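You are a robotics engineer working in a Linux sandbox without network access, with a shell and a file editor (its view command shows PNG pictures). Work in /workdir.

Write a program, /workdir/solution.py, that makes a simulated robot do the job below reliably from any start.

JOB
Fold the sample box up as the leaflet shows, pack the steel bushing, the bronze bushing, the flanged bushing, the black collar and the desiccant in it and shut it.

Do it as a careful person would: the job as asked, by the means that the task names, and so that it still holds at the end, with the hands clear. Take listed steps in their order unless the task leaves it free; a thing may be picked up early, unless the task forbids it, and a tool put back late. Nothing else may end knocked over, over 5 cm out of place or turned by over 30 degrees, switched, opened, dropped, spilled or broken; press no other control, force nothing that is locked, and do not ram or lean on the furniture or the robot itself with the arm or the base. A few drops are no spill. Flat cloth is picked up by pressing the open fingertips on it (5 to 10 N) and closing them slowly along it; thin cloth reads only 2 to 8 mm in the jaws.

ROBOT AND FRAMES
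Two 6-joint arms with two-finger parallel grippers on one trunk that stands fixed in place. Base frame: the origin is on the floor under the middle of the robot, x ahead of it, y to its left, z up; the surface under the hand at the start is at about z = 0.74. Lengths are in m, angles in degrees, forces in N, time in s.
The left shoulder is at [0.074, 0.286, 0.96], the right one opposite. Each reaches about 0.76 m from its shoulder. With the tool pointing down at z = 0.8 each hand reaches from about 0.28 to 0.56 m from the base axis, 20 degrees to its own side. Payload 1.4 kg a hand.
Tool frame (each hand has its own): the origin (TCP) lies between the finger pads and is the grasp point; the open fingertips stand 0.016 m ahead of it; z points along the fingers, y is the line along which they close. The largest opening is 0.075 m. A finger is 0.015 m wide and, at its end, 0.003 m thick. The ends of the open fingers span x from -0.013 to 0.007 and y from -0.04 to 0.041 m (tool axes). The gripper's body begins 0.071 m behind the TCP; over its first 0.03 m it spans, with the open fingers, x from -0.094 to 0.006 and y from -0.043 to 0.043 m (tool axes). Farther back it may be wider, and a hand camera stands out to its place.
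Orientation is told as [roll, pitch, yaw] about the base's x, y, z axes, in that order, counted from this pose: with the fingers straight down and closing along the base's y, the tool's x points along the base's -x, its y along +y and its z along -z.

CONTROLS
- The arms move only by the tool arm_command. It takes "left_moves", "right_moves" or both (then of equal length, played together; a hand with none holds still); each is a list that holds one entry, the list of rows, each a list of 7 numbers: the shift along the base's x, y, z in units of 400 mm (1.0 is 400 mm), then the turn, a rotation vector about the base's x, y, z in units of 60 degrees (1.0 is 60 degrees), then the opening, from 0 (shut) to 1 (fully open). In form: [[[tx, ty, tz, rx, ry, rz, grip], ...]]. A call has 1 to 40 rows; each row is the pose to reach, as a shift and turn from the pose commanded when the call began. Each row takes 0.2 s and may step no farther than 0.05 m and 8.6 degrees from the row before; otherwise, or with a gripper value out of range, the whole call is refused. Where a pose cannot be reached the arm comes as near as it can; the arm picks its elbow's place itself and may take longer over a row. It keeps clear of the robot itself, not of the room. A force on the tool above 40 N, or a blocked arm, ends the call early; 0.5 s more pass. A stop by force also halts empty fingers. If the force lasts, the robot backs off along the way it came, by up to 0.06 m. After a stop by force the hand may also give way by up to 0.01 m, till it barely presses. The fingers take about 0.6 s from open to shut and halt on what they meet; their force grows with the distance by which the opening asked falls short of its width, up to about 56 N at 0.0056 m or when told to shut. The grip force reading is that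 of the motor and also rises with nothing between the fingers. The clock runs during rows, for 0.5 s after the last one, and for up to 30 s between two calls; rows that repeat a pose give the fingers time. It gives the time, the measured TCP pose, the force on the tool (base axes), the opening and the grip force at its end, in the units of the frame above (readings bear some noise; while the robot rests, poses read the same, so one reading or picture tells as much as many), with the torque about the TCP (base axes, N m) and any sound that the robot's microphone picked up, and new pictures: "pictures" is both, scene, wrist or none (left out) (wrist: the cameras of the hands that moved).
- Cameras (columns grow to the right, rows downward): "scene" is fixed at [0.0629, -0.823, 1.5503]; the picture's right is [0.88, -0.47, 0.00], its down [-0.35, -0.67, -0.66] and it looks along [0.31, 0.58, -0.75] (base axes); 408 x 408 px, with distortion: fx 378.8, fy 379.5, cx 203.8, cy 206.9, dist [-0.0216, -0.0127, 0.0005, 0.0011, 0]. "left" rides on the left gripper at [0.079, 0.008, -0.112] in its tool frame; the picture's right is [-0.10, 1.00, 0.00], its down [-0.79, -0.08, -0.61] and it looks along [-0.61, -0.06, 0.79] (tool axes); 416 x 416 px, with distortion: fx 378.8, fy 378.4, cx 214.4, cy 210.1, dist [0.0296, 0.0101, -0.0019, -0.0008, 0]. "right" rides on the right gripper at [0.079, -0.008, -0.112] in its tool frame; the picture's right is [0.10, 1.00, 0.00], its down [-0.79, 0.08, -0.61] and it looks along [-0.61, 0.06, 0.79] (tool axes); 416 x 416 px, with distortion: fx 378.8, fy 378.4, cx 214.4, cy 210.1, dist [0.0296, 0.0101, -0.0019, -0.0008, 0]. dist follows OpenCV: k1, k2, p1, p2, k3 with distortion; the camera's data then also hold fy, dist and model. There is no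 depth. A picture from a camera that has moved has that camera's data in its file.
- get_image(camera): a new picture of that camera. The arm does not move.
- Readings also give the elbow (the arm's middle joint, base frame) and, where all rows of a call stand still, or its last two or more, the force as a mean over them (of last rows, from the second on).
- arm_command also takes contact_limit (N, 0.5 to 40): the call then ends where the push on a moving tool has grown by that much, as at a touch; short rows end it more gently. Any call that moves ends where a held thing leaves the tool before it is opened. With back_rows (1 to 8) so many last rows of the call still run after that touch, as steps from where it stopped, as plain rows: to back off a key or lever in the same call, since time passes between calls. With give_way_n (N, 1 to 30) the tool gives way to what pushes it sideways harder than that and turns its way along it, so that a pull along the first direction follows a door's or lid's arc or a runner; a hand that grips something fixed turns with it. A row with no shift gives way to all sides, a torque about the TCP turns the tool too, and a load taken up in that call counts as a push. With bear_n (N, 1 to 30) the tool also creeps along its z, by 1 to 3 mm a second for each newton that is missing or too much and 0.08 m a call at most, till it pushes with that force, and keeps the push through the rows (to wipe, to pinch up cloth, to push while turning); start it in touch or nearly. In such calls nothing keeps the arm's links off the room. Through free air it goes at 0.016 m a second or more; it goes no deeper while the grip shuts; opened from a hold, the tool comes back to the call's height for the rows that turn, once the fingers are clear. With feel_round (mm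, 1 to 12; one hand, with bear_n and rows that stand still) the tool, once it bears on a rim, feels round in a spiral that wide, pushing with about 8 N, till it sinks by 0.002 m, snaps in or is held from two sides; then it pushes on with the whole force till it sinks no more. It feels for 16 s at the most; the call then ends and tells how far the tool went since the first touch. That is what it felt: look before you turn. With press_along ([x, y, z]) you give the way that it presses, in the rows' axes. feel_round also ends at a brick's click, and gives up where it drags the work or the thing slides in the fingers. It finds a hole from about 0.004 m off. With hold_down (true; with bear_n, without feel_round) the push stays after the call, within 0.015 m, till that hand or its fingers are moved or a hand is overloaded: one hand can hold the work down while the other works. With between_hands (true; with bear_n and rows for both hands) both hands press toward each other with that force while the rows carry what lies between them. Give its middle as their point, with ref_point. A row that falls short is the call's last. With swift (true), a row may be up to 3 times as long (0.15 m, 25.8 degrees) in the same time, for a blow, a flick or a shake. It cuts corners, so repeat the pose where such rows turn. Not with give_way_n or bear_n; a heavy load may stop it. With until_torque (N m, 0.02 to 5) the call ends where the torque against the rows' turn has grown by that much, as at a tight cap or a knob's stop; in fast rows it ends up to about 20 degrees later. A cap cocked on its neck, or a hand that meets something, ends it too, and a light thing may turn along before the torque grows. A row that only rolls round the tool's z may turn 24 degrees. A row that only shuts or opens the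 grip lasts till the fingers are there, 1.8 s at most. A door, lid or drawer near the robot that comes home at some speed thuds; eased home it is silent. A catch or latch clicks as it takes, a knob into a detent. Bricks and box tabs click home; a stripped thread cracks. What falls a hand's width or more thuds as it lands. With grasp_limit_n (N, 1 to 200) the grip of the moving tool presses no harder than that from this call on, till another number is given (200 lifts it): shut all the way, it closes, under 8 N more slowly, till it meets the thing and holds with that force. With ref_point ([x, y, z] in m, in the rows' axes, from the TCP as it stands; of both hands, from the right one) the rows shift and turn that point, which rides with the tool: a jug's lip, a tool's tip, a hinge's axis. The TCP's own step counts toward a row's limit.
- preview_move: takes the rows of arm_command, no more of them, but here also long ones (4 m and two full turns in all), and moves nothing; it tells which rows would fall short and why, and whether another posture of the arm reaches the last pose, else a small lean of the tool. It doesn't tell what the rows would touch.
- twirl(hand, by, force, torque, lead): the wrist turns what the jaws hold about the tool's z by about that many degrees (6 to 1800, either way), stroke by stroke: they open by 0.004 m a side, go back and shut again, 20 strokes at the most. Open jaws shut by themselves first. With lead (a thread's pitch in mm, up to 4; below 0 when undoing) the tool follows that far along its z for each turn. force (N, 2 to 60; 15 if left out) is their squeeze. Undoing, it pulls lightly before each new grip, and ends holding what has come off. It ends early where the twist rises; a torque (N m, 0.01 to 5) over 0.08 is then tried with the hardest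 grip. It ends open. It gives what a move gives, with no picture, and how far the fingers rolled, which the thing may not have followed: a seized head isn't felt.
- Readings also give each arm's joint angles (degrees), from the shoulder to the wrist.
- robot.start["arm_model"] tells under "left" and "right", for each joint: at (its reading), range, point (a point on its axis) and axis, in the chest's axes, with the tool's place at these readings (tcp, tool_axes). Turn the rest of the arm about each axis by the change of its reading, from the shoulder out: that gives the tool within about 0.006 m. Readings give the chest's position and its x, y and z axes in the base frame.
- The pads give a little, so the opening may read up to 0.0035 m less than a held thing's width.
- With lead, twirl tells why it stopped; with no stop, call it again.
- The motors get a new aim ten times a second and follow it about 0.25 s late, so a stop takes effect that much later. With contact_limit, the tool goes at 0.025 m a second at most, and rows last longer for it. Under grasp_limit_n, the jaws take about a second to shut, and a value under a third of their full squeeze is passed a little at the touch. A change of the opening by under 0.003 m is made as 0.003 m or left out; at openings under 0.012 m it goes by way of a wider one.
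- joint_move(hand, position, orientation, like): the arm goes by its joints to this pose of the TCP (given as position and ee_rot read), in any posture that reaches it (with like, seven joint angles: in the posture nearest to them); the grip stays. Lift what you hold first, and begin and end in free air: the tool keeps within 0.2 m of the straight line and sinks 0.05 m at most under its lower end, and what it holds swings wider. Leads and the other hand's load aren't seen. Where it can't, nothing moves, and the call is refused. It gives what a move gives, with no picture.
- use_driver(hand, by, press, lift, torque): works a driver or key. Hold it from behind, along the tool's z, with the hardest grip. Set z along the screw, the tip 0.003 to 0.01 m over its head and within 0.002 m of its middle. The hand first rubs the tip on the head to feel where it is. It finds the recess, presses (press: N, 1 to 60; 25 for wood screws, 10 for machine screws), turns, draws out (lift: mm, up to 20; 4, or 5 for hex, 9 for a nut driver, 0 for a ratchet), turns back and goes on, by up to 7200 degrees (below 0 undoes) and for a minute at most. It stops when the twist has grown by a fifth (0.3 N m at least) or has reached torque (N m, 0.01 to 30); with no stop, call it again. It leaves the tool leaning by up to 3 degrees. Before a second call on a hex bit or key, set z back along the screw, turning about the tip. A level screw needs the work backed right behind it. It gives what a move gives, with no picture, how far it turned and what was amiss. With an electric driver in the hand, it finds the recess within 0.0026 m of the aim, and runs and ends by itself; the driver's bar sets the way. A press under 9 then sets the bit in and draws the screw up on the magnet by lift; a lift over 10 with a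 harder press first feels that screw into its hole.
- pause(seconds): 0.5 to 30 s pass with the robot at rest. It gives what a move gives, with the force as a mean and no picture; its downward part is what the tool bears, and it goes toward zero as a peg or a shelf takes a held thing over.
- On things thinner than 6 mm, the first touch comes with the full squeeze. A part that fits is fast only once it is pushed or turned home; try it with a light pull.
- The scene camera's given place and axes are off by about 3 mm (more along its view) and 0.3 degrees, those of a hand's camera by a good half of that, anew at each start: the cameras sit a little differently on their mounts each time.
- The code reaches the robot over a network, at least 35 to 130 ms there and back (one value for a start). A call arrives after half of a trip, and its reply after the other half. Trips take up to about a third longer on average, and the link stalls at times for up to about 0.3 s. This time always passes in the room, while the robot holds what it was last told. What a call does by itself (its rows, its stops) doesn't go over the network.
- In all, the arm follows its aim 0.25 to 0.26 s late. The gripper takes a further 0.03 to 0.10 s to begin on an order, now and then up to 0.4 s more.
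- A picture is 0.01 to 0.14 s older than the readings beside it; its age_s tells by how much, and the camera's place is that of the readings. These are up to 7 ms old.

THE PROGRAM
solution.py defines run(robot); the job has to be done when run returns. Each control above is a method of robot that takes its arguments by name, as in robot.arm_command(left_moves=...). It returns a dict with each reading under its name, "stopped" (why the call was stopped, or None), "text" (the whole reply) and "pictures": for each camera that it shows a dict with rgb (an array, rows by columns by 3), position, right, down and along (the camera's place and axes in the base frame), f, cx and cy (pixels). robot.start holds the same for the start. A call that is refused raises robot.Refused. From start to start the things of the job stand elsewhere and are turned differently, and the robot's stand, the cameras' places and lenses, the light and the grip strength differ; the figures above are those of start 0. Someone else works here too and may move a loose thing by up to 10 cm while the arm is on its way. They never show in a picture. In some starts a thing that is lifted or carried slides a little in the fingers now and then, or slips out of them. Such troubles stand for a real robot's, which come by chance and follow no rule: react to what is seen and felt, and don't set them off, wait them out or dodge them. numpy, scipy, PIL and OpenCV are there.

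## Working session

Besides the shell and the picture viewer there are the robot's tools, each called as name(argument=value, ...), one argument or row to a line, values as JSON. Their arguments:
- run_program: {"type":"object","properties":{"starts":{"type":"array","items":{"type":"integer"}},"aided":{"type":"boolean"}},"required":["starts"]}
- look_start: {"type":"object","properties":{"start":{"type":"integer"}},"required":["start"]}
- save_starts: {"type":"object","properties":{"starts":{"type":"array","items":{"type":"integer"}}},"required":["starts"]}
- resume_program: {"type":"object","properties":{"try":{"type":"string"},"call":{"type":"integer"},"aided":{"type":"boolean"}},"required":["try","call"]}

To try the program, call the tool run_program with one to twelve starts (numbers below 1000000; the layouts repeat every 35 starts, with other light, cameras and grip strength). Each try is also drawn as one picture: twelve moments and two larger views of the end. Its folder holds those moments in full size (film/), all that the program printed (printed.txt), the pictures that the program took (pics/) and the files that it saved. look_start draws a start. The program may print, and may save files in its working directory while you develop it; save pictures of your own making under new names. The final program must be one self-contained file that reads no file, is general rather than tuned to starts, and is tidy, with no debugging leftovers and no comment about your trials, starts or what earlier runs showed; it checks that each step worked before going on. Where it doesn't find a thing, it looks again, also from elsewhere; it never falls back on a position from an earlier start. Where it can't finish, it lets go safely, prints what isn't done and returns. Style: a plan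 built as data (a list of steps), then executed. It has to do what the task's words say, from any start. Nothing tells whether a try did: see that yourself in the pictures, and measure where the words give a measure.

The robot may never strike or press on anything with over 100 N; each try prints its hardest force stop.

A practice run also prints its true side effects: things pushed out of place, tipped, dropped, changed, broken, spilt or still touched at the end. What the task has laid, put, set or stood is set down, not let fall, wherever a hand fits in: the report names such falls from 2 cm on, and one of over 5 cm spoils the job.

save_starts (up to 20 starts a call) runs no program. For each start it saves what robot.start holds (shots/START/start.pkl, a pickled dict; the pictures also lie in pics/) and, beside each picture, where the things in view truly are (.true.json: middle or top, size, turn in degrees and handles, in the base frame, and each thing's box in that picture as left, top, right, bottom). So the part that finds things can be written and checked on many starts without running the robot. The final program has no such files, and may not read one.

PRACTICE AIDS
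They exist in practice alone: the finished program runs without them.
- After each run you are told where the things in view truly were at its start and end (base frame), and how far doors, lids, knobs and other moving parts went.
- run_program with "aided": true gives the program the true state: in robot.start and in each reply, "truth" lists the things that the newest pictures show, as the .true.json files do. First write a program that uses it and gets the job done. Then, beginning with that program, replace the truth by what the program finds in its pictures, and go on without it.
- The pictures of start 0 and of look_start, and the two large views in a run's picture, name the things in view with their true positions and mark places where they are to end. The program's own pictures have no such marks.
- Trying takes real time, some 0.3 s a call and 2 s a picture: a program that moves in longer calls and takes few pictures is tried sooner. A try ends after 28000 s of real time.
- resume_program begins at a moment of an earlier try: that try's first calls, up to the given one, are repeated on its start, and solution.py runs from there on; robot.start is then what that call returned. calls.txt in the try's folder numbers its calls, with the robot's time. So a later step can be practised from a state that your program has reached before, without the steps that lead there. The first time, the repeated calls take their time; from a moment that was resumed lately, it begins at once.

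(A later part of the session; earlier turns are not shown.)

```bash
cd /workdir; cat p4_job.py p5_fold.py
```

```text
# ---------------------------------------------------------------- the work place

PARK = {'left': np.array([0.27, 0.33, 0.93]), 'right': np.array([0.30, -0.42, 0.93])}
CAMERA = np.array([0.079, 0, -0.128])                  # from the fingertips, in tool axes
SIGHTLINE = np.array([-sin(24), 0, cos(24)])           # through the part of a hand's picture that its fingers leave clear
FARTHEST_LOOK = 0.5                                    # keeps a looking hand off the leaflet's stand


@functools.lru_cache
def hand_points(width):
    """Points on the surface of a hand, in tool axes from between the fingertips."""
    heights, backs, thicknesses = np.transpose(FINGER)
    points = [(x, s * (width / 2 + y), -h) for h in (0, 8, 16, 24, 34, 44, 54, 66, 78) for s in (-1, 1)
              for x in np.linspace(6, np.interp(h, heights, backs), 2 + h // 12) for y in (0, np.interp(h, heights, thicknesses))]
    points += [(x, y, z) for x in np.linspace(-94, 6, 9) for y in np.linspace(-43, 43, 8) for z in (-87, -117)]
    points += [(x, y, z) for x in (62, 76, 90, 105) for y in (-24, -8, 8, 24) for z in (-118, -138, -160)]
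    return np.array(points) * MM


class Job:
    """The robot's hands and what is known of the box and the parts."""

    def __init__(self, robot):
        self.robot, self.box, self.parts, self.doubts, self.heard = robot, Box(), {}, {}, ''
        self.hands = {name: Hand(self, name) for name in PARK}
        self.left, self.right = self.hands.values()
        self.arms = {name: hand.arm for name, hand in self.hands.items()}
        self.sight = Sight(self.arms, self.box)
        self.first_views = {name: View(name, picture, self.arms) for name, picture in robot.start['pictures'].items()}
        self.table_edge, self.packed = 0., []

    def take(self, reply):
        for arm in self.arms.values():
            arm.read(reply)
        self.heard += str(reply.get('heard', ''))
        return reply

    def view(self, name):
        return View(name, self.robot.get_image(camera=name)['pictures'][name], self.arms)

    def other(self, hand):
        return self.left if hand is self.right else self.right

    def park(self, hand):
        if np.linalg.norm(hand.arm.pose()[0] - PARK[hand.name]) > 0.04:
            hand.travel(dict(p=PARK[hand.name], R=DOWN), height=85)

    def alone(self, hand):
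        self.park(self.other(hand))
        return hand

    def room(self, w, width, skip=None):
        """How far (mm, up to 50) a hand at this way point stays from the box's panels and the parts."""
        points, gaps = w['p'] + hand_points(round(width)) @ w['R'].T, [50.]
        for name, (R, t) in self.box.frames().items():
            if name != 'base':
                local = (points - t) @ R
                gaps.append(np.linalg.norm(local - np.clip(local, SLABS[name].min(0), SLABS[name].max(0)), axis=1).min() / MM)
        for name, xy in self.parts.items():
            if name != skip:
                beside = np.linalg.norm(points[:, :2] - xy, axis=1) / MM - PARTS[name].diameter / 2
                over = (points[:, 2] - TABLE) / MM - PARTS[name].height - CARD
                gaps.append(np.hypot(np.maximum(beside, 0), np.maximum(over, 0)).min())
        return min(gaps)

    def viewpoints(self, hand, target, distance):
        """The poses in reach from which the hand's camera has the target in clear view."""
        tcp, tool = self.other(hand).arm.chain(self.other(hand).arm.q)[:2]
        for swing, tilt in [(s, t) for t in (0, 22) for s in (0, 50, -50, 95, -95)] + [(0, -18), (0, 36)]:
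            R = facing(hand.arm.bearing(target) + swing, tilt)
            w = dict(p=target - R @ (distance * SIGHTLINE + CAMERA), R=R, grip=OPEN)
            apart = min(np.linalg.norm(w['p'] - R[:, 2] * a - tcp + tool[:, 2] * b) for a in (0, 0.1, 0.2) for b in (0, 0.1, 0.2))
            if w['p'][0] < FARTHEST_LOOK and w['p'][2] > TABLE + 0.055 and apart > 0.19:
                if self.room(w, OPEN) > 20 and hand.arm.reach([w]):
                    yield w

    def view_from(self, hand, w):
        hand.travel(dict(w, rows=2))
        return self.view(hand.name)

    def telling_views(self, hand, count, distances=(0.25,)):
        """Pictures of the box from where they tell the most."""
        panels = ['base', *list(self.doubts)[:2]] if self.doubts else ['base', 'top', 'lid', 'near side', 'far side']
        corners = dict(zip(PANELS, self.box.corners()))
        poses = [w for name in panels for d in distances for w in self.viewpoints(hand, corners[name].mean(0), d)]
        if not poses:
            raise Trouble(f'the {hand.name} hand cannot look at the box')
        imagined = [copy.copy(self.first_views[hand.name]) for _ in poses]
        for view, w in zip(imagined, poses):
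            view.q = hand.arm.posture(w) - hand.arm.offset
        return [self.view_from(hand, poses[k]) for k in self.sight.best_views(imagined, count)]

    def expect(self, shift, spin, hinges=None):
        """Notes what a move should do: the box may slip (mm, degrees), and hinges end at (angle, lowest, highest)."""
        self.sight.loosen(shift, spin)
        for name, (angle, low, high) in (hinges or {}).items():
            self.doubts[name] = low, high
            self.sight.settle(name, angle, (high - low) / 4)

    def digest(self, views):
        """Takes in pictures of the box, unless they don't show it near where it was."""
        state, cov = self.sight.get(), self.sight.cov.copy()
        if self.sight.update(views, self.doubts) < 0.11:
            return True
        self.sight.set(state)
        self.sight.cov = cov
        return False

    def search(self, hand, swing=48):
        """Looks for the box all over the table: with the scene camera, and if that isn't enough with a hand's too."""
        views, spots = [self.view('scene')], [np.array([0.44, y, TABLE]) for y in (-0.2, -0.4, 0)]
        while self.sight.find_box(views, swing) < 0.4:
            if not spots:
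                raise Trouble('the box is not to be seen')
            views += [self.view_from(hand, w) for w in list(self.viewpoints(hand, spots.pop(0), 0.34))[:2]]
        self.sight.loosen(20, 6)
        self.sight.update(views)

    def look(self, hand, count=2):
        """Measures where the box is and how far its hinges are folded."""
        if not self.digest(self.telling_views(hand, count)):
            self.search(hand)
            if not self.digest(self.telling_views(hand, count + 1)):
                raise Trouble('the box does not look as it should')
        self.doubts = {}

    def arrive(self, hand, pose, height=60):
        """Brings the hand to pose(), which goes with the box, and makes sure from there that the box is still in place."""
        for _ in range(3):
            w = pose()
            hand.travel(w, height, settle=1)
            self.sight.loosen(1, 0.3)
            if not self.digest([self.view(hand.name)]):
                self.search(hand)
                self.look(hand)
            elif np.linalg.norm(pose()['p'] - w['p']) < 8 * MM:
                return hand.move(pose())
        raise Trouble('the box does not stay where it was seen')

    def in_box(self, xy):
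        return (np.abs(self.box.local([*xy, TABLE])[:2]) < (95, 80)).all()

    def spot_parts(self, views, names, floor=TABLE):
        """The places of those of the named parts that the pictures show, in the box or outside it as floor tells."""
        spots = []
        for view in views:
            self.sight.place(view)
            ray = view.tool @ SIGHTLINE
            reach = (floor - view.p[2]) / ray[2]
            for score, name, xy in view.rings(names, view.p + ray * reach, 0.6 * reach, floor):
                if self.in_box(xy) == (floor > TABLE):
                    near = [spot for spot in spots if np.linalg.norm(next(iter(spot.values()))[1] - xy) < 0.02]
                    spots += [] if near else [{}]
                    spot = (near or spots[-1:])[0]
                    spot[name] = max(spot.get(name, (0, xy)), (score, xy), key=lambda entry: entry[0])
        scores = np.array([[spot.get(name, (0,))[0] for spot in spots] for name in names]).reshape(len(names), -1)
        pairs = zip(*linear_sum_assignment(scores, maximize=True))
        return {names[i]: spots[j][names[i]][1] for i, j in pairs if scores[i, j] > 0.42}

    def sight_part(self, hand, name, xy, floor=0):
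        """Where a part near xy stands for this hand, or None. How large it looks tells how far away it is."""
        view = self.view(hand.name)
        self.sight.place(view)
        found = [(score, spot) for height in range(-8, 7, 2)
                 for score, _, spot in view.rings([name], xy, 0.055, TABLE + (floor + height) * MM) if np.linalg.norm(spot - xy) < 0.035]
        best, at = max(found, default=(0, xy), key=lambda entry: entry[0])
        if best > 0.42:
            return np.mean([spot for score, spot in found if score > best - 0.06 and np.linalg.norm(spot - at) < 0.015], 0)
        return None

    def survey(self):
        """Looks over the table till all parts that are not yet packed are found."""
        names, views, found = [name for name in PARTS if name not in self.packed], [], {}
        tour = [(self.left, x, y) for x, y in ((0.42, 0.2), (0.42, 0), (0.6, 0.02), (0.62, 0.24), (0.48, 0.38), (0.3, 0.12), (0.32, 0.36))]
        tour += [(self.right, x, y) for x, y in ((0.4, -0.05), (0.6, -0.1), (0.55, -0.3), (0.3, -0.2))]
        for hand, x, y in tour:
            w = next(self.viewpoints(self.alone(hand), np.array([x, y, TABLE]), 0.33), None)
            if w:
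                views.append(self.view_from(hand, w))
                found = self.spot_parts(views, names)
            if len(found) == len(names) and len(views) > 3:
                break
        self.parts = {**{name: self.parts[name] for name in self.packed}, **found}

    def let_go(self):
        """Opens both hands and takes them clear of the work."""
        for hand in self.hands.values():
            if self.room(hand.here(), hand.arm.width) < 20 or hand.arm.pose()[0][2] < TABLE + 0.05:
                with contextlib.suppress(Trouble, self.robot.Refused):
                    hand.arm.forget(hand.arm.aim)
                    hand.persist(dict(grip=min(OPEN, hand.arm.width + 16), rows=4, rough=True))
                    hand.persist(above(drawn_back(hand.here(), 45), 15, rough=True))
        for hand in self.hands.values():
            with contextlib.suppress(Trouble, self.robot.Refused):
                self.park(hand)


# ---------------------------------------------------------------- finding and placing the blank

FLAT_Y, WALLED_Y = -0.29, -0.23                        # the box's place for the right hand alone, and for both hands
FAR_X = 0.39                                           # as far out as lets the hand round the box's far side


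def find_blank(job):
    job.park(job.left)
    job.park(job.right)
    job.search(job.right, 180)


def calibrate(job, name):
    """Learns from pictures of the blank how far the hand truly is from where it is read."""
    hand = job.alone(job.hands[name])
    views = job.telling_views(hand, 8, (0.22, 0.31))
    job.sight.find_fingertips(views)
    job.expect(1, 0.3)
    if not job.digest(views):
        job.search(hand)
        raise Trouble(f'the {name} camera does not find the blank')


def find_table_edge(job):
    """The table ends at the first line toward the robot along which most of the pictures change colour."""
    hand, xs = job.alone(job.right), np.arange(0.36, 0.22, -0.002)
    poses = [next(job.viewpoints(hand, np.array([0.3, y, TABLE]), 0.32), None) for y in (-0.4, -0.2, 0)]
    views = [job.view_from(hand, w) for w in poses if w] + [job.view('scene')]
    for view in views:
        job.sight.place(view)
    steps = np.array([view.steps_along(xs) for view in views])
    votes = cv2.dilate(np.uint8(steps > 0.1), np.ones((1, 7), np.uint8)).sum(0)
    edge = votes > np.isfinite(steps).sum(0) / 2
    job.table_edge = xs[np.argmax(edge)] - 0.01 if edge.any() else xs[-1]


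def drag(job, goal, press=12):
    """Slides the flat blank to the goal under the open fingertips. It follows only half their turn, and only while it slides."""
    hand, box = job.right, job.box
    on = lambda spot: dict(p=box.at(*spot, CARD), R=box.R @ DOWN, grip=OPEN)
    spot = hand.choose([(-20, -50), (-40, -70), (-45, -120), (-45, -180)], lambda s: [above(on(s), 60), on(s)])[0]
    job.arrive(hand, lambda: above(on(spot), 30))
    spin = np.clip(-box.yaw, -24, 24)
    shift = goal + turn(Z, box.yaw + 0.8 * spin) @ [*spot, CARD] * MM - on(spot)['p']
    loop, share = 0.025 * (abs(spin) > 10 + 100 * np.linalg.norm(shift)), np.linspace(0, 1, 18)
    path = [on(spot)['p'] + 1.06 * shift * f + loop * (turn(Z, 360 * f) @ Y - Y) for f in share]
    way = [dict(p=p, R=turn(Z, box.yaw + 2.2 * spin * f) @ DOWN, push=press * (0.43 * unit(p - last) - Z))
           for last, p, f in zip(path, path[1:], share[1:])]
    hand.move(above(on(spot), 6), settle=1)
    hand.bear(on(spot), press)
    hand.persist(dict(way[0], rows=2), *way[1:], dict(rows=2), step=0.014)
    hand.move(dict(push=NONE, rows=2), above(way[-1], 90, push=NONE))
    job.expect(8 + 100 * np.linalg.norm(shift), 1.5 + 0.25 * abs(spin))
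    box.origin, box.yaw = goal, box.yaw + 0.8 * spin
    job.digest([job.view('scene')])


def slide(job, goal, name='far side'):
    """Pinches a raised side, which stands it upright, and slides the box by it to the goal, if there is one."""
    hand, box, wall = job.right, job.box, Crease(job, name)
    grasp = lambda z: wall.free(26 * cos(wall.start), z, 0, grip=36)
    moved = lambda w: dict(p=w['p'], R=w['R']) if goal is None else dict(p=goal + box.local(w['p']) * MM, R=box.R.T @ w['R'])
    wall.choose(lambda: [grasp(70), grasp(26), moved(grasp(27)), moved(grasp(70))])
    job.arrive(hand, lambda: grasp(64))
    hand.move(grasp(26))
    hand.pinch(25, 1, 7, name)
    if goal is not None:
        hand.move(moved(grasp(27)), step=0.015, twist=3, settle=1)
    hand.jaws(30)
    hand.move(moved(grasp(80)))
    if goal is not None:
        box.origin, box.yaw = goal, 0.
    front = box.angle['front']
    job.expect(4, 2, {name: (max(83, wall.start), 80, 90), **({'front': (front, front - 20, front + 4)} if 5 < front < 70 else {})})


def place_box(job, side, y):
    """Brings the box square to where the hand can work on that side of it with the table under its fingers."""
    x = FAR_X if side == 'far' else np.clip(job.table_edge + 0.127, FAR_X, 0.445)
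    walled = job.box.angle['far side'] > 70
    for _ in range(6):
        if abs(job.box.origin[0] - x) < 0.013 and abs(job.box.origin[1] - y) < 0.016 and abs(job.box.yaw) < (5 if walled else 15):
            return
        job.alone(job.right)
        (slide if walled else drag)(job, np.array([x, y, TABLE]))
        job.look(job.right)
    raise Trouble('the box does not slide into place')


# ---------------------------------------------------------------- folding panels up from the table

# name: a point of the hinge, the length from there (mm), the angle at which it must come to rest, and the side it is worked from
CREASES = {
    'far side': ((96.5, 0), 47.3, 81, 'far'),
    'near side': ((-96.5, 0), 47.3, 81, 'near'),
    'inner': ((-18, 132), 49.5, 70, 'far'),
    'front': ((-12, 81.6), 55.3, 28, 'far'),
    'far wing': ((91.9, -219), 38.1, 81, 'far'),
    'near wing': ((-91.9, -219), 38.1, 81, 'near'),
    'flap': ((-20, -281.5), 38.5, 80, 'near'),
}


class Crease:
    """The right hand across a hinge. x runs outward from the hinge and z up, in mm; roll leans the hand inward."""

    def __init__(self, job, name):
        self.job, self.hand, self.box, self.name = job, job.right, job.box, name
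        self.hinge, self.length = CREASES[name][:2]
        self.out = np.array([*PANELS[name][2], 0.])
        self.start = max(0., self.box.angle[name] + (self.box.angle['top'] if name == 'inner' else 0))
        self.camera, self.pitch, self.set = 1, 0, False

    def free(self, x, z, roll, **more):
        """The middle between the fingertips at x, z."""
        down, side = self.out * sin(roll) - Z * cos(roll), np.cross(self.out, Z) * self.camera
        R = self.box.R @ np.array([side, np.cross(down, side), down]).T @ turn(Y, self.pitch)
        p = self.box.at([*self.hinge, z + 5.5 * abs(sin(self.pitch))] + self.out * x)
        return {'p': p, 'R': R, 'push': NONE, **more}

    def planted(self, inset, roll, width, press=0, **more):
        """The inner fingertip presses on the card, inset from the hinge."""
        x, z = -inset + width / 2 * cos(roll), CARD + width / 2 * sin(roll)
        return self.free(x, z, roll, **{'push': -press * Z, 'at': self.camera * width / 2, **more})

    def choose(self, poses):
        """Settles which way round the hand stands and how it leans along the hinge; gives how many poses are in reach."""
        def stood(stance):
            self.pitch, self.camera = stance
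            return poses()
        (self.pitch, self.camera), n = self.hand.choose([(p, c) for p in (0, 8, -8, 16, -16) for c in (1, -1)], stood)
        return n

    def expect(self, angle, high):
        top = {'top': (angle / 16 + 1, 0, 18)} if self.name == 'inner' else {}
        self.job.expect(7, 1.5, {self.name: (angle, 0, high), **top})

    def prise(self, inset=7, press=24):
        """One fingertip holds the card down by the hinge; the other squeezes the panel's edge and levers it up."""
        hand, L, start = self.hand, self.length, self.start
        touch = (L * cos(start) + inset) * cos(3) - (L * sin(start) - CARD) * sin(3)
        level = -3
        wide = lambda up: above(self.planted(inset, level, touch + 7, grip=touch + 7), up)

        def lifted(angle):
            edge = np.array([inset + L * cos(angle), L * sin(angle) - CARD - L * sin(start)])
            push = -press * (Z + 0.15 * self.box.R @ self.out)
            return self.planted(inset, angle_of(*edge), np.linalg.norm(edge), push=push, rows=4)

        angles = start + np.arange(14, 45, 6)
        n = self.choose(lambda: [wide(60), wide(0)] + [lifted(a) for a in angles]) - 2
        self.job.arrive(hand, lambda: wide(18))
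        hand.move(wide(10), settle=1)
        self.expect(17, 33)
        hand.bear(wide(3), press, self.camera * touch / 4)
        hand.persist(dict(p=self.planted(inset, level, touch)['p'], grip=L - 5, rows=3), dict(rows=2), grasp_limit_n=14)
        for angle in angles[:max(n, 2)]:
            hand.persist(lifted(angle), dict(rows=12))
            if hand.arm.width < L - 4.2:
                break
        hand.persist(self.planted(inset, 8, OPEN, press, grip=OPEN, ramp=True, rows=5), dict(push=NONE, rows=2),
                     above(self.planted(inset, 0, OPEN), 60))

    def straddle(self, inset=10, press=20):
        """Like prise for the front wall, which the outer finger takes by the foot of the standing inner wall."""
        hand, box, L, start = self.hand, self.box, self.length, self.start
        level = -3 if start < 5 else -1.5

        def lifted(angle):
            corner, up = np.array([inset + L * cos(angle), L * sin(angle)]), L * sin(start)
            width = np.sqrt(corner @ corner - up ** 2)
            push = -press * (Z + 0.15 * box.R @ self.out)
            return self.planted(inset, angle_of(*corner) - angle_of(width, up) + level, width, push=push, rows=3)

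        def over(up):
            edge = box.local(box.on('inner', 0, 185, 0)[0])[1] - self.hinge[1]
            return above(self.planted(min(inset, 68 - edge) if up > 20 else inset, 0, OPEN, grip=OPEN), up)

        angles = np.arange(start, 26 if start < 5 else 80, 4)
        angles = angles[:self.choose(lambda: [over(85)] + [lifted(a) for a in angles]) - 1]
        self.job.arrive(hand, lambda: over(80), height=90)
        hand.move(over(30), above(self.planted(inset, level, OPEN), 10), settle=1)
        self.job.expect(8, 2, {'front': (0.6 * (angles[-1] - 10), 0, 50), 'inner': (box.angle['inner'], 60, 85)})
        hand.bear(above(self.planted(inset, level, OPEN), 3), press, self.camera * OPEN / 4)
        hand.persist(dict(p=lifted(start)['p'], grip=0, rows=3), dict(rows=4), grasp_limit_n=8)
        hand.persist(*[lifted(a) for a in angles])
        hand.wait(10)
        rest = max(start, 0.64 * (angles[-1] - 10)) + 3
        hand.persist(*[lifted(a) for a in np.linspace(angles[-1], rest, 4)])
        hand.persist(dict(push=NONE, rows=2), above(hand.here(), 3, grip=OPEN, rows=4), above(self.planted(inset, 0, OPEN), 95))

    def bend(self):
        """The jaws close over the raised edge while the hand rises, which stands the panel up; leaning on sets the crease."""
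        hand, L, start = self.hand, self.length, self.start
        bite = min(L * 0.45, L * sin(start))
        radius, deep = L - bite - 2, bite > 12
        gap = lambda a: min(L, (bite + CARD * cos(a)) * cos(a) / sin(a) + CARD * sin(a))
        rise = lambda a: self.free(L * cos(a) - gap(a) / 2, L * sin(a) - bite + 1.5, 0 if a > 30 else -2,
                                   push=-np.interp(a, [35, 50], [7, 3]) * Z, at=0)
        over = lambda up: above(rise(start), up, push=NONE, grip=min(OPEN, gap(start) + 24))
        lean = lambda a: self.free(-radius * sin(a), radius * cos(a), a, push=-(9 if self.name == 'inner' else 3) * Z, at=0)
        rolls = np.arange(3, 55, 3) if deep else []
        self.choose(lambda: [over(60), over(0), rise(90)] + [lean(a) for a in rolls[:15]])
        self.job.arrive(hand, lambda: over(bite + 12))
        hand.move(dict(over(0), rows=3), settle=1)
        self.expect(*((83, 88) if deep else (26, 55)))
        hand.persist(dict(rise(start), rows=4), dict(grip=0, rows=8, ramp=True), grasp_limit_n=40)
        for angle in np.linspace(start, 90 if deep else 50, 5)[1:]:
            if hand.arm.width > 4.5:
                hand.persist(dict(rise(angle), rows=3))
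        if deep:
            radius = np.clip(self.box.local(hand.arm.pose()[0])[2] - 2, 8, radius + 4)
            rolls = rolls[:max(1, hand.arm.reach([lean(a) for a in rolls]))]
            hand.persist(dict(lean(0), rows=3), *[lean(a) for a in rolls])
        self.set = deep and rolls[-1] > 52 and hand.arm.width < 4.5
        hand.wait(10)
        hand.persist(*[lean(a) for a in rolls[::-2]], lean(-5) if deep else {})
        hand.persist(dict(grip=50, push=NONE, rows=3), self.free(10, 75, 0))

    def sweep(self, inset=39, press=20):
        """One fingertip stands on the card well inside the hinge; the other sweeps the panel over as far as it folds."""
        hand, widths = self.hand, np.arange(OPEN - 4, 22, -4)
        stood = lambda width, press: self.planted(inset, np.interp(width, [30, 60], [31, 20]), width, press, grip=width)
        self.choose(lambda: [above(stood(OPEN, 0), 60), stood(OPEN, 0), stood(widths[-1], 0)])
        self.job.arrive(hand, lambda: above(stood(OPEN, 0), 45))
        hand.move(above(stood(OPEN, 0), 10), settle=1)
        self.expect(86, 95)
        hand.bear(above(stood(OPEN, 0), 3), press, self.camera * OPEN / 2)
        hand.persist(*[dict(stood(width, press), rows=2) for width in widths], dict(rows=4), grasp_limit_n=14)
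        self.set = hand.arm.width < 28
        hand.wait(10)
        hand.persist(*[stood(width, press) for width in widths[-2::-1]], stood(OPEN, press), dict(push=NONE, rows=2),
                     above(stood(OPEN, 0), 60))


def fold_up(job, name, y):
    goal, side, firm = *CREASES[name][2:], name in ('inner', 'front')
    for _ in range(12):
        if firm and Crease(job, name).start > goal:
            return
        place_box(job, side, y)
        crease = Crease(job, name)
        job.alone(job.right)
        if name == 'front':
            crease.straddle()
        elif crease.length * sin(crease.start) < 4.6:
            crease.prise()
        elif name == 'inner' or crease.start < 64:
            crease.bend()
        else:
            crease.sweep()
        firm = firm or crease.set
        job.look(job.right)
    raise Trouble(f'the {name} does not stay up')


def fold_ear(job, side, end):
    """Pinches an ear and turns it in, while bearing on the base's other corner so that the blank cannot spin."""
    hand, box, name = job.alone(job.right), job.box, f'{side} {end} ear'
    sx, sy = (-1 if side == 'near' else 1), (1 if end == 'front' else -1)

    def pose(angle, press=0, lean=88):
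        p, R = box.on(name, sx * 122, sy * (113 + 5 * sx), **{name.replace(' ', '_'): angle, f'{side}_side': lean})
        camera = unit(R[:, 1] * [1, 1, 0]) * sx * sy
        moment = np.cross(box.at(sx * 96.5, -sy * 81.6, 0) - p, -press * Z)
        return dict(p=p, R=np.array([camera, np.cross(-Z, camera), -Z]).T, push=-press * Z, at=0, moment=moment)

    for _ in range(4):
        if box.angle[name] > 77:
            return
        place_box(job, side, FLAT_Y)
        start, lean = box.angle[name], box.angle[f'{side} side']
        job.arrive(hand, lambda: above(pose(start, 0, lean), 35, grip=40))
        hand.move(pose(start, 0, lean), settle=1)
        hand.pinch(56, 1, 7, name)
        low, yaw = (hand.arm.pose()[0] - hand.here()['p'])[2] / MM, box.yaw
        way = [above(pose(angle, 6), min(low, 2)) for angle in np.arange(start, 143, 5)]
        way = way[:max(1, hand.arm.reach(way))]
        job.expect(5, 2.5, {name: (82, 0, 88), f'{side} side': (83, 78, 88)})
        hand.move(dict(way[0], rows=4), *way)
        hand.wait(10)
        hand.move(*way[:-12:-1])
        hand.persist(dict(push=NONE, moment=NONE, rows=3), dict(grip=24, rows=4), above(hand.here(), 55))
        job.look(hand)
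        if abs(box.yaw - yaw) > 5:
            job.sight.settle(name, min(box.angle[name], max(start, 83 - 0.8 * abs(box.yaw - yaw))), 4)
    raise Trouble(f'the {name} does not stay in')
```

```bash
cd /workdir; cat p6_shut.py p7_pack.py dev.py; cat lg.sh tr.sh
```

```text
# ---------------------------------------------------------------- the front wall and its lock

class Straddle:
    """Poses of the left hand across the front wall, by its outer fingertip's y and z (mm); a roll below zero leans it outward."""

    def __init__(self, job, x):
        self.box, self.x = job.box, x
        self.pitch = job.left.choose((25, 30, 35, 40), self.extremes)[0]

    def extremes(self, pitch):
        self.pitch = pitch
        return [self((83, 24), 0, 9), self((84, 36), 0, 36), self((120, 70), 0, 30)]

    def __call__(self, outer, roll, width, force=(0, 0), **more):
        middle = np.array(outer) - width / 2 * np.array([cos(roll), sin(roll)])
        pitch = np.interp(roll, [-50, 0], [12, self.pitch])
        R = self.box.R @ turn(X, roll) @ turn(Y, -pitch) @ DOWN
        w = dict(p=self.box.at(self.x, *middle), R=R, grip=width, ramp=True, push=self.box.R @ [0, *force], at=0)
        return drawn_back(w, 5.5 * sin(pitch), **more)


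def hold_base(job):
    """The right hand bears on the base, leaning away from the front wall."""
    hand, box = job.right, job.box
    on = lambda: dict(p=box.at(-18, -55, CARD + 2), R=box.R @ turn(X, 30) @ DOWN, grip=0)
    job.arrive(hand, lambda: drawn_back(on(), 70))
    hand.move(above(on(), 8), settle=1)
    hand.bear(on(), 18)


def roll_in(job, span):
    """The outer finger pushes the front wall upright; the inner one then folds the inner wall down over the ears."""
    hand, box, start = job.left, job.box, job.box.angle['front']

    def under(front, force=0, off=0):
        p, R = box.on('front', 0, 81.6 + np.interp(front, [30, 88], [38, 36]), -off, front=front)
        return span(box.local(p)[1:], -55, 72, force * (R[:, 2] @ box.R)[1:])

    hand.travel(drawn_back(under(start, 0, 6), 50), height=100, settle=1)
    hand.move(under(start, 0, 6), settle=1)
    job.expect(5, 2, {'front': (52, 35, 60), 'top': (20, 0, 45), 'inner': (78, 68, 88)})
    hand.persist(*[under(a, 4.5 * (a - start) / (89 - start)) for a in np.linspace(start, 88, 9)])
    for outer, roll, width, force, squeeze in (
            ((84.5, 37), -55, 42, (-4, 0), 15), ((84.5, 36), -25, 38, (-2, -1.2), 15), ((84, 36), 0, 36, (-0.5, -2.5), 15),
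            ((83.5, 26), 0, 32, (0, -6), 15), ((83, 24), 0, 0, (0, -6), 15), ((83, 24), 0, 0, (0, -6), 40)):
        hand.persist(span(outer, roll, max(width, 9), force, rows=8, grip=width), dict(rows=5), grasp_limit_n=squeeze)
    if not 6 < hand.arm.width < 14:
        raise Trouble('the inner wall does not fold down')
    hand.persist(dict(push=NONE, rows=2), dict(grip=16, rows=3), span((86, 8), 0, 16, (0, -2), rows=6), dict(push=NONE, rows=2))
    hand.pinch(20, 6, 14, 'front wall')


def on_wall_top(box, x, z):
    return dict(p=box.at(x, 75, z), R=box.R @ turn(X, 10) @ turn(Z, 90) @ DOWN, grip=0)


def seat_tabs(job):
    """The right hand presses on the wall's top while the left jaws work the tabs into their slots."""
    left, right, box = job.left, job.right, job.box
    right.persist(dict(push=NONE, rows=2))
    right.travel(on_wall_top(box, 76, 70), height=85, settle=1)
    right.move(on_wall_top(box, 76, 55), settle=1)
    job.heard = ''
    right.bear(on_wall_top(box, 76, 51), 18)
    for press, squeeze in ((18, 10), (22, 6), (25, 20), (28, 8), (28, 30), (28, 12)):
        right.persist(dict(push=-press * Z, rows=3))
        for width in (13, 0):
            if 'click' not in job.heard:
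                left.persist(dict(grip=width, rows=9), grasp_limit_n=squeeze)
    left.persist(dict(grip=15, rows=3))
    right.wait(5)
    right.persist(dict(push=NONE, rows=3), on_wall_top(box, 76, 80), dict(p=box.at(40, -80, 110)))
    locked = 'click' in job.heard
    left.persist(dict(grip=30, rows=4), *([] if locked else [Straddle(job, -55)((108, 36), -30, OPEN, rows=8)]))
    left.persist(drawn_back(left.here(), 70))
    return locked


def lock_front(job):
    job.alone(job.right)
    place_box(job, 'far', WALLED_Y)
    for side in ('far', 'near'):
        slide(job, None, f'{side} side')
    job.look(job.right)
    hold_base(job)
    roll_in(job, Straddle(job, -55))
    if seat_tabs(job):
        job.expect(4, 2, {'front': (89, 87, 91), 'top': (87, 80, 90), 'inner': (92, 90, 100)})
        job.expect(0, 0, {f'{side} {name}': (89, 86, 91) for side in ('near', 'far') for name in ('side', 'front ear')})
    job.look(job.alone(job.right), 3)
    if job.box.angle['front'] < 80:
        raise Trouble('the inner wall does not lock')


# ---------------------------------------------------------------- the lid

def pin_base(job):
    """The left hand bears on the base, reaching in over the front wall with its body turned away from the right hand."""
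    hand, p = job.left, job.box.at(-35, 8, CARD + 2)
    on = lambda tilt: above(dict(p=p, R=facing(hand.arm.bearing(p), tilt) @ turn(Z, 45), grip=0), 4 * sin(tilt))
    tilt = hand.choose((31, 35, 39), lambda tilt: [above(on(tilt), 70), on(tilt)])[0]
    hand.travel(above(on(tilt), 8), height=75, settle=1)
    hand.bear(on(tilt), 18)


def raise_back(job):
    """Creases the back wall by the far wing, while the box is empty and can be held down from inside."""
    hand, left, box = job.right, job.left, job.box

    def held(back, stance, force=0):
        p = box.on('far wing', 104, -171, back=back, lid=0, far_wing=88)[0]
        R = box.R @ turn(X, stance[0] - back) @ turn(Y, -stance[1]) @ turn(Z, 90) @ DOWN
        return dict(p=p, R=R, push=force * box.frames(back=back, lid=0)['lid'][0][:, 2], at=0)

    for _ in range(3):
        if box.angle['back'] > 28:
            return
        place_box(job, 'far', WALLED_Y)
        start = max(0, box.angle['back'])
        arc = lambda stance: [held(a, stance, min(2, a / 8)) for a in np.arange(start, 89, 4)]
        stances = [(roll, pitch) for roll in (35, 28, 20, 12) for pitch in (0, 10, 20)]
        stance, n = hand.choose(stances, lambda stance: [drawn_back(held(start, stance), 50)] + arc(stance))
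        job.arrive(hand, lambda: drawn_back(held(start, stance), 45, grip=30))
        pin_base(job)
        hand.move(held(start, stance), settle=1)
        job.expect(3, 1.5, {'back': (38, 0, 55), 'lid': (1, -5, 8), 'top': (85, 78, 90), 'inner': (95, 90, 102)})
        hand.pinch(50, 1, 7, 'far wing')
        way = arc(stance)[:max(1, n - 1)]
        hand.persist(*way)
        hand.wait(10)
        hand.persist(*way[:12:-1], held(46, stance))
        hand.jaws(30)
        hand.move(drawn_back(held(46, stance), 45))
        home = unit((left.arm.points[0] - left.here()['p']) * [1, 1, 0])
        left.persist(dict(push=NONE, rows=2), dict(p=left.here()['p'] + 0.06 * Z + 0.03 * home),
                     dict(p=left.here()['p'] + 0.07 * Z + 0.17 * home))
        job.look(job.alone(hand))
    raise Trouble('the back wall does not stay up')


def press_home(job):
    """Presses the front wall's top level again, since raising the back wall lifts it a little."""
    hand, box = job.alone(job.right), job.box
    job.arrive(hand, lambda: on_wall_top(box, 0, 75))
    hand.move(on_wall_top(box, 0, 56), settle=1)
    hand.bear(on_wall_top(box, 0, 51), 22)
    hand.wait(2)
    hand.persist(dict(push=NONE, rows=3), on_wall_top(box, 0, 90))
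    job.expect(2, 1, {'front': (89, 45, 91), 'top': (88, 84, 90), 'inner': (91, 90, 96)})
    job.look(hand)
    if box.angle['front'] < 80:
        raise Trouble('the front wall has come open')


def on_lid(box, back, lid, s, off, roll, force=0, **more):
    """The right hand's shut tip at the lid's outside, s mm from its hinge."""
    p, R = box.on('lid', -20, -128.8 - s, -off, back=back, lid=lid)
    return dict(p=p, R=box.R @ turn(X, roll) @ DOWN, push=force * R[:, 2], at=0, grip=0, **more)


def push_lid(job, stages):
    """Pushes the lid on through (back wall's angle, lid's angle, the hand's roll, force); gives whether it follows."""
    hand, box = job.right, job.box
    for back, lid, roll, force in stages:
        w = on_lid(box, back, lid, 105, 2, roll, force, rows=5, rough=True)
        hand.persist(w)
        if (w['p'] - hand.arm.pose()[0]) @ unit(w['push']) > 14 * MM:
            return False
    return True


def close_lid(job):
    """The right hand pushes the lid over. The left holds the front wall, and its inner finger guides the flap in."""
    left, right, box = job.left, job.right, job.box
    job.look(job.alone(right))
    back, lid, span = box.angle['back'], box.angle['lid'], Straddle(job, -30)
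    horn = lambda roll, width=12: span((73 + width * cos(roll), 43 + width * sin(roll)), roll, width, ramp=False)
    right.travel(on_lid(box, back, lid, 175, 35, 10), height=120)
    right.move(on_lid(box, back, lid, 150, 35, 22, rough=True), on_lid(box, back, lid, 120, 22, 30, rough=True))
    left.travel(above(span((92, 35), -32, 32), 35), height=85, settle=1)
    left.move(span((92, 35), -32, 32), settle=1)
    left.persist(dict(horn(-32), rows=4), settle=1)
    left.pinch(6, 7, 22, 'front wall')
    job.expect(6, 3, {'back': (47, 30, 91), 'lid': (25, 0, 92)})
    right.persist(*[on_lid(box, max(b, back), max(a, lid), 110, 2, 34, force, rows=4, rough=True) for b, a, force in
                    ((50, 4, 0.5), (65, 8, 1), (80, 10, 1.5), (88, 20, 2), (89, 35, 2)) if b + a > back + lid + 5])
    seated = push_lid(job, [(89, 44, 32, 2), (89, 53, 30, 2), (89, 62, 28, 2)])
    if seated:
        left.persist(dict(horn(-17), grip=0, rows=6))
        seated = push_lid(job, [(89, angle, 25, 2.5) for angle in (68, 76, 84)])
    if seated:
        job.expect(0, 0, {'back': (90, 88, 91), 'lid': (91, 85, 93), 'flap': (89, 86, 92)})
    else:
        right.persist(on_lid(box, 85, 25, 110, 10, 34, rows=10, rough=True), on_lid(box, 45, 15, 120, 25, 30, rows=8, rough=True))
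    left.jaws(20)
    left.persist(drawn_back(left.here(), 45), span((135, 90), -35, 20))
    if seated:
        right.persist(on_lid(box, 90, 90, 105, 2, 15, 3, rows=4), on_lid(box, 90, 90, 105, 2, 15, 7, rows=4))
        right.wait(8)
        right.persist(dict(push=NONE, rows=3), on_lid(box, 85, 80, 105, 50, 15, rows=8))
    job.doubts.update(back=(30, 91), lid=(0, 93))
    job.look(job.alone(right), 3)
    if box.angle['lid'] + box.angle['back'] < 172:
        raise Trouble('the lid does not stay shut')


# ---------------------------------------------------------------- packing

def grasp(job, hand, name, xy, tilt, spare, floor=0, headings=None):
    """The best way for a hand, tilted so far, to stand round a part at xy with spare mm in the jaws; None if there is none."""
    part, best = PARTS[name], (3, None)
    ahead, leeway = np.interp(tilt, [44, 51, 52], [4, -2, -8]), 0 if floor or tilt > 45 else 8 * MM
    for heading in headings or hand.arm.bearing(xy) + np.array([0, 15, -15, 30, -30, 50, -50, 70, -70, 90, -90]):
        z = floor + max(6 + (part.diameter - part.waist) / 4, 1.6 * (tilt - 45)) + 5.5 * sin(tilt) + ahead * cos(tilt)
        w = drawn_back(dict(p=np.array([*xy, TABLE + z * MM]), R=facing(heading, tilt), push=NONE), -ahead)
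        beyond = dict(w, p=w['p'] + leeway * turn(Z, hand.arm.bearing(xy)) @ X)
        if hand.arm.reach([above(beyond, 66 if floor else 36), w]) == 2:
            room = min(10, job.room(w, part.diameter + spare, name))
            best = max(best, (room, w), key=lambda entry: entry[0])
            if room == 10:
                break
    return best[1]


def in_the_way(job, xy):
    """Whether a part there would meet the box's front or the left hand at work on it."""
    return FAR_X - 0.13 < xy[0] < FAR_X + 0.14 and xy[1] < WALLED_Y + (0.22 if xy[0] < FAR_X + 0.02 else 0.19)


def free_spots(job, name, spots):
    """Those of the spots that leave room round a part, the roomiest first."""
    room = lambda xy: min([np.linalg.norm(xy - other) for n, other in job.parts.items() if n != name] + [0.12])
    return sorted((xy for xy in np.array(spots) if room(xy) > 0.07), key=lambda xy: -room(xy))


def plan_carry(job, name, goals, hands, floor=0):
    """A hand, how it takes the part, and how it sets it down at the first of the goals that it can; or None."""
    headings = [job.box.yaw + swing for swing in (0, 15, -15)] if floor else None
    for tilt in (0, 10, 20) if floor else (0, 10, 20, 30, 38, 44, 47, 49, 51, 52):
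        for hand in hands:
            pick = grasp(job, hand, name, job.parts[name], tilt, 24)
            for goal in goals if pick else []:
                place = grasp(job, hand, name, goal, tilt, 9 if floor else 20, floor, headings)
                if place:
                    return hand, pick, place, goal
    return None


def carry(job, name, hand, pick, place, goal, floor=0):
    """Takes a part to the goal. Gives whether it is seen to stand there; else its place is known anew or not at all."""
    part, xy, height = PARTS[name], job.parts[name], 72 if floor else 42
    job.alone(hand).travel(above(pick, 32, grip=part.diameter + 24), height=42, settle=1)
    seen = job.sight_part(hand, name, xy)
    del job.parts[name]
    if seen is None:
        return False
    if np.linalg.norm(seen - xy) > 0.008:
        job.parts[name] = seen
        return False
    pick = dict(pick, p=pick['p'] + [*(seen - xy), 0], rough=True)
    hand.move(above(pick, 20), dict(pick, rows=3), settle=1)
    try:
        hand.pinch(40, part.waist - 5, part.waist + 4, name)
        hand.travel(above(place, height - (place['p'][2] - TABLE) / MM), height, settle=1)
        hand.move(above(place, 8), settle=1)
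    except Trouble:
        if hand.arm.width > part.waist - 5 and np.linalg.norm(hand.arm.pose()[0] - pick['p']) > 0.01:
            hand.travel(pick, height)
        hand.jaws(part.diameter + 8)
        hand.move(above(hand.here(), 50, rough=True))
        return False
    hand.persist(dict(place, push=-1.5 * Z, at=0, rows=3))
    hand.jaws(part.waist + (9 if floor else 20))
    hand.persist(above(place, 62 if floor else 40, rough=True, rows=4))
    seen = job.sight_part(hand, name, goal, floor)
    if seen is not None:
        job.parts[name] = seen
    return seen is not None and np.linalg.norm(seen - goal) < 0.02


def clear_the_way(job):
    """Finds the parts, and sets aside those that stand where the box's front is to be worked on."""
    spots = [(x, y) for y in np.arange(0.04, 0.3, 0.04) for x in np.arange(0.32, 0.55, 0.04)]
    job.survey()
    for name in PARTS:
        for _ in range(5):
            if name in job.parts and in_the_way(job, job.parts[name]):
                plan = plan_carry(job, name, free_spots(job, name, spots), [job.left])
                if plan and not carry(job, name, *plan) and name not in job.parts:
                    job.survey()


def look_inside(job):
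    """Notes which parts stand in the box."""
    hand, box = job.alone(job.right), job.box
    poses = list(job.viewpoints(hand, box.at(0, 0, 20), 0.25))
    inside = job.spot_parts([job.view_from(hand, w) for w in poses[:3]], list(PARTS), TABLE + CARD * MM)
    job.parts = {**{name: xy for name, xy in job.parts.items() if name not in job.packed}, **inside}
    job.packed = list(inside)


def pack(job, name):
    """The right hand puts the part in its place; a part beyond its reach is first set down nearer."""
    relay = [(x, y) for x in np.arange(0.36, 0.47, 0.025) for y in np.arange(-0.06, 0.07, 0.025) if np.hypot(x - 0.06, y + 0.3) < 0.47]
    for _ in range(10):
        if name not in job.parts:
            look_inside(job)
        if name in job.packed:
            return
        if name not in job.parts:
            job.survey()
        if name not in job.parts:
            raise Trouble(f'the {name} is not to be seen')
        slots = [job.box.at(*part.slot, 0)[:2] for part in (PARTS[name], *PARTS.values())]
        slots = [xy for xy in slots if all(np.linalg.norm(xy - job.parts[n]) > 0.046 for n in job.packed)]
        plan = plan_carry(job, name, slots, [job.right], CARD)
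        if plan:
            if carry(job, name, *plan, CARD):
                return job.packed.append(name)
            if name in job.parts and job.in_box(job.parts[name]):
                del job.parts[name]
            continue
        plan = plan_carry(job, name, free_spots(job, name, relay), [job.left, job.right])
        if not plan:
            raise Trouble(f'the {name} is out of reach')
        carry(job, name, *plan)
    raise Trouble(f'the {name} does not get into the box')


def check_contents(job):
    look_inside(job)
    for name in PARTS:
        if name not in job.packed:
            pack(job, name)


def clear_hands(job):
    job.park(job.left)
    job.park(job.right)


# ---------------------------------------------------------------- the plan

PLAN = [
    ('find the blank', find_blank),
    ('calibrate the right hand', calibrate, 'right'),
    ("find the table's edge", find_table_edge),
    ('square the blank', place_box, 'far', FLAT_Y),
    ('calibrate the left hand', calibrate, 'left'),
    ('find the parts', clear_the_way),
    *[(f'fold up the {side} side', fold_up, f'{side} side', FLAT_Y) for side in ('far', 'near')],
    *[(f'fold in the {side} {end} ear', fold_ear, side, end) for side in ('near', 'far') for end in ('back', 'front')],
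    ('crease the inner wall', fold_up, 'inner', FLAT_Y),
    ('raise the front wall', fold_up, 'front', FLAT_Y),
    ('roll in and lock the inner wall', lock_front),
    *[(f'fold up the {name}', fold_up, name, WALLED_Y) for name in ('near wing', 'flap', 'far wing')],
    ('raise the back wall', raise_back),
    ('press the front wall home', press_home),
    *[(f'pack the {name}', pack, name) for name in PARTS],
    ('check the contents', check_contents),
    ('shut the lid', close_lid),
    ('take the hands clear', clear_hands),
]


def attempt(job, step, arguments, tries=3):
    """Does a step; after a trouble it lets go, looks at the box and begins the step anew. Gives the last trouble, if it fails."""
    trouble = None
    for _ in range(tries):
        try:
            if trouble and step not in (find_blank, calibrate):
                job.expect(8, 3)
                job.look(job.right, 3)
            return step(job, *arguments)
        except (Trouble, job.robot.Refused) as error:
            trouble = error
            job.let_go()
    return trouble


def run(robot):
    job = Job(robot)
    for number, (_, step, *arguments) in enumerate(PLAN):
        trouble = attempt(job, step, arguments)
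        if trouble:
            print(f'Stopped: {trouble}. Not done: ' + '; '.join(entry[0] for entry in PLAN[number:]) + '.')
            return


# ================================================================ DEV ONLY
import pickle, time, traceback, os
np.set_printoptions(precision=1,suppress=True,linewidth=200)
TN={'right side':'near side','left side':'far side','right front ear':'near front ear','left front ear':'far front ear','right back ear':'near back ear','left back ear':'far back ear','front wall':'front','wall top':'top','inner wall':'inner','back wall':'back','lid':'lid','right lid wing':'near wing','left lid wing':'far wing','lid flap':'flap'}
SHORT={'near side':'ns','far side':'fs','near front ear':'nfe','far front ear':'ffe','near back ear':'nbe','far back ear':'fbe','front':'fr','top':'top','inner':'in','back':'bk','lid':'lid','near wing':'nw','far wing':'fw','flap':'fl'}
TRUE=Box(); TRUE.tilt=0; TRUE.parts={}; TRUE.seen=[]; TRUE.time=0; LOG=[]; SEEN=[]; T0=time.process_time()
def log(*a):
    with open('log.txt','a') as f: print('%4d'%TRUE.time,*a,file=f)
def truth_into(box,things):
    d={x['name']:x for x in things or []}; box.seen=[]
    box.parts.update({n:(np.array(d[n]['centre']),d[n].get('tilt')) for n in PARTS if n in d})
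    for k,v in TN.items():
        if 'sample box '+k in d: box.angle[v]=d['sample box '+k]['now']; box.seen.append(v)
    if 'sample box' not in d: return
    box.tilt=d['sample box']['tilt']; A=[[0,0]];B=[d['sample box']['centre'][:2]]
    for k,v in {'back wall':[0,-.0816],'front wall':[0,.0816],'right side':[-.0965,0],'left side':[.0965,0]}.items():
        if 'sample box '+k in d: A.append(v);B.append(d['sample box '+k]['pivot'][:2])
    A=np.array(A)@[1,1j];B=np.array(B)@[1,1j]
    r=np.sum((B-B.mean())*np.conj(A-A.mean())) if len(A)>2 else np.exp(1j*np.radians(d['sample box']['yaw']-180))
    r/=abs(r); t=B.mean()-r*A.mean(); box.origin=np.array([t.real,t.imag,TABLE]); box.yaw=np.degrees(np.angle(r))
def state(box,names=None):
    return '|%.0f %.0f %.1f %d| '%(*box.origin[:2]*1000,box.yaw,getattr(box,'tilt',0))+' '.join('%s=%.0f'%(SHORT[k],box.angle[k]) for k in (names or HINGES) if names or abs(box.angle[k])>1.5)
class Spy:
    def __init__(s,robot): s.r,s.start,s.Refused,s.n=robot,robot.start,robot.Refused,0
    def __getattr__(s,name):
        def call(**k):
            s.n+=1; r=getattr(s.r,name)(**k); TRUE.time=r.get('time_s',TRUE.time); truth_into(TRUE,r.get('truth'))
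            if r.get('heard'): log('  heard',r['heard'])
            cut=r.get('stopped') or next((r[x] for x in r if 'reach' in x),None)
            if cut: log('  cut',[f.name for f in traceback.extract_stack()[-6:-3]],str(cut)[:150])
            if name=='arm_command':
                h='left' if 'left_moves' in k else 'right'; job=s.job; b=TRUE if 'truth' in r else job.box
                with open('trace.txt','a') as f: print(s.n,'%.0f'%TRUE.time,h[0],'/'.join('%s:%d'%(x.name,x.lineno) for x in [y for y in traceback.extract_stack()[-7:-2] if y.name not in('move','persist','send','attempt','f','run','fold_up')][-2:]),job.box.local(np.array(r[h+'_position'])).round().astype(int),'w%.1f g%.0f'%(r[h+'_grip_width']*1000,r[h+'_grasp_force']),np.round(r[h+'_contact_force']).astype(int),state(b),file=f)
            return r
        return call
_digest,_spot,_attempt,_view,_choose=Job.digest,Job.spot_parts,attempt,Job.view,Hand.choose
def dev_view(job,name):
    pic=job.robot.get_image(camera=name)['pictures'][name]; v=View(name,pic,job.arms)
    v.record=(name,dict(pic,rgb=cv2.imencode('.png',pic['rgb'])[1]),{h:(a.q.copy(),a.side.copy(),a.width) for h,a in job.arms.items()}); return v
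def dev_digest(job,views):
    x,cov,doubts=job.sight.get(),job.sight.cov.copy(),dict(job.doubts); got=[]; up=job.sight.update
    job.sight.update=lambda *a:got.append(up(*a)) or got[0]
    ok=_digest(job,views); del job.sight.update; b=job.box
    SEEN.append(dict(t=TRUE.time,x=x,cov=cov,doubts=doubts,views=[v.record for v in views],after=job.sight.get(),true=(TRUE.origin,TRUE.yaw,dict(TRUE.angle),list(TRUE.seen))))
    names=[n for n in HINGES if n in doubts or (n in TRUE.seen and abs(b.angle[n]-TRUE.angle[n])>3)] if len(views)>1 else []
    log('  see#%d'%(len(SEEN)-1),views[0].name[0]+str(len(views)),'mis%.2f'%got[0],'' if ok else 'REJECT','d%d,%d,%.1f'%(*((b.origin-TRUE.origin)[:2]*1000).round(),b.yaw-TRUE.yaw) if TRUE.seen else state(b,['lid']),
        *(['at %d,%d,%d'%(*TRUE.origin[:2]*1000,TRUE.yaw)] if names else []),*['%s=%.0f~%.0f/%.0f%s'%(SHORT[n],b.angle[n],np.degrees(np.sqrt(job.sight.cov.diagonal()[39+HINGES.index(n)])),TRUE.angle[n],'' if n in TRUE.seen else '?') for n in names])
    return ok
def dev_spot(job,views,names,floor=TABLE):
    f=_spot(job,views,names,floor)
    SEEN.append(dict(t=TRUE.time,x=job.sight.get(),views=[v.record for v in views[-3:]],names=names,floor=floor,parts=dict(TRUE.parts)))
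    log('  parts#%d'%(len(SEEN)-1),views[0].name[0]+str(len(views)),*['%s:%s'%(n[:5],'%d,%d'%tuple((f[n]-(TRUE.parts[n][0][:2] if n in TRUE.parts else 0))*1000) if n in f else '-') for n in names]); return f
_sp=Job.sight_part
def dev_sp(job,hand,name,xy,floor=0):
    v=job.view(hand.name); job.view=lambda n:v; f=_sp(job,hand,name,xy,floor); del job.view
    SEEN.append(dict(t=TRUE.time,x=job.sight.get(),views=[v.record],names=[name],floor=TABLE+floor*MM,parts=dict(TRUE.parts)))
    log('  part#%d'%(len(SEEN)-1),hand.name[0],name[:5],'-' if f is None else '%d,%d moved %d'%(*(f-(TRUE.parts[name][0][:2] if name in TRUE.parts else 0))*1000,np.linalg.norm(f-xy)*1000)); return f
Job.sight_part=dev_sp
def dev_choose(hand,options,poses):
    o,n=_choose(hand,options,poses); m=len(poses(o))
    if n<m: log('  reach',o,n,m)
    return o,n
Job.view,Job.digest,Job.spot_parts,Hand.choose=dev_view,dev_digest,dev_spot,dev_choose
_take=Job.take; JOINT=[]
def dev_take(job,reply):
    r=_take(job,reply)
    JOINT.append((job.robot.n,[f.name for f in traceback.extract_stack()[-5:-1]],{h:dict(aim=a.aim.copy(),q=a.q.copy(),wanted=getattr(a,'wanted',a.q).copy(),side=a.side.copy(),push=a.push.copy(),tip=job.box.local(a.pose()[0]),goal=job.box.local(a.goal[0]) if a.goal else None,offset=a.offset.copy()) for h,a in job.arms.items()})); return r
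Job.take=dev_take
def dump(job): return dict(adrift={h:a.adrift for h,a in job.hands.items()},arms={h:dict(a.__dict__) for h,a in job.arms.items()},box=dict(job.box.__dict__),errors=job.sight.errors,cov=job.sight.cov,true=dict(TRUE.__dict__),job={k:getattr(job,k) for k in('parts','doubts','heard','table_edge','packed')})
def run(robot):
    first=0; robot=Spy(robot)
    if RESUME:
        folder,first=RESUME; robot.start=pickle.load(open(folder+'/start.pkl','rb')); S=pickle.load(open(f'{folder}/state{first}.pkl','rb'))
    pickle.dump(robot.start,open('start.pkl','wb')); truth_into(TRUE,robot.start.get('truth')); job=robot.job=Job(robot)
    if RESUME:
        for h,a in job.arms.items(): a.__dict__.update(S['arms'][h]); job.hands[h].adrift=S.get('adrift',{}).get(h,True)
        job.box.__dict__.update(S['box']); job.sight.errors,job.sight.cov=S['errors'],S['cov']; job.__dict__.update(S['job']); TRUE.__dict__.update(S['true']); robot.n=S['n']
    def logged(step):
        def f(job,*a):
            try: return step(job,*a)
            except (Trouble,robot.Refused) as e: log('  TROUBLE',str(e)[:200]); print('%d:'%number,str(e)[:90]); raise
        return f
    try:
        for number,(title,step,*arguments) in list(enumerate(PLAN))[first:LAST+1]:
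            job.take(robot.pause(seconds=0.5)); pickle.dump(dict(dump(job),n=robot.n),open(f'state{number}.pkl','wb')); log(number,title,'call',robot.n,'edge %.3f'%job.table_edge if number==3 else '')
            g=globals(); wrapped=logged(step); keep=g[step.__name__]
            if step.__name__ in('find_blank','calibrate'): g[step.__name__]=wrapped
            trouble=_attempt(job,wrapped,arguments,TRIES); g[step.__name__]=keep
            if trouble: print('FAILED',number,title); break
        else:
            job.take(robot.pause(seconds=0.5)); pickle.dump(dict(dump(job),n=robot.n),open(f'state{number+1}.pkl','wb')); log(number+1,'end call',robot.n)
    finally:
        pickle.dump(SEEN,open('seen.pkl','wb')); pickle.dump(JOINT,open('joint.pkl','wb')); print('t%d cpu%d'%(TRUE.time,time.process_time()-T0),state(TRUE if TRUE.seen else job.box))
# sh lg.sh folderprefix : log without routine single views
for d in /workdir/runs/$1*; do echo == $d | sed 's/.*runs.//'; grep -v "see#[0-9]* [rls]1 mis0.0[0-9]  d" $d/log.txt | cut -c1-${2:-130}; done
# sh tr.sh folder from to
awk -v a=$2 -v b=$3 '$1>=a && $1<=b' /workdir/runs/$1*/trace.txt | grep -v "view_from\|park" | cut -c1-${4:-120}
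```

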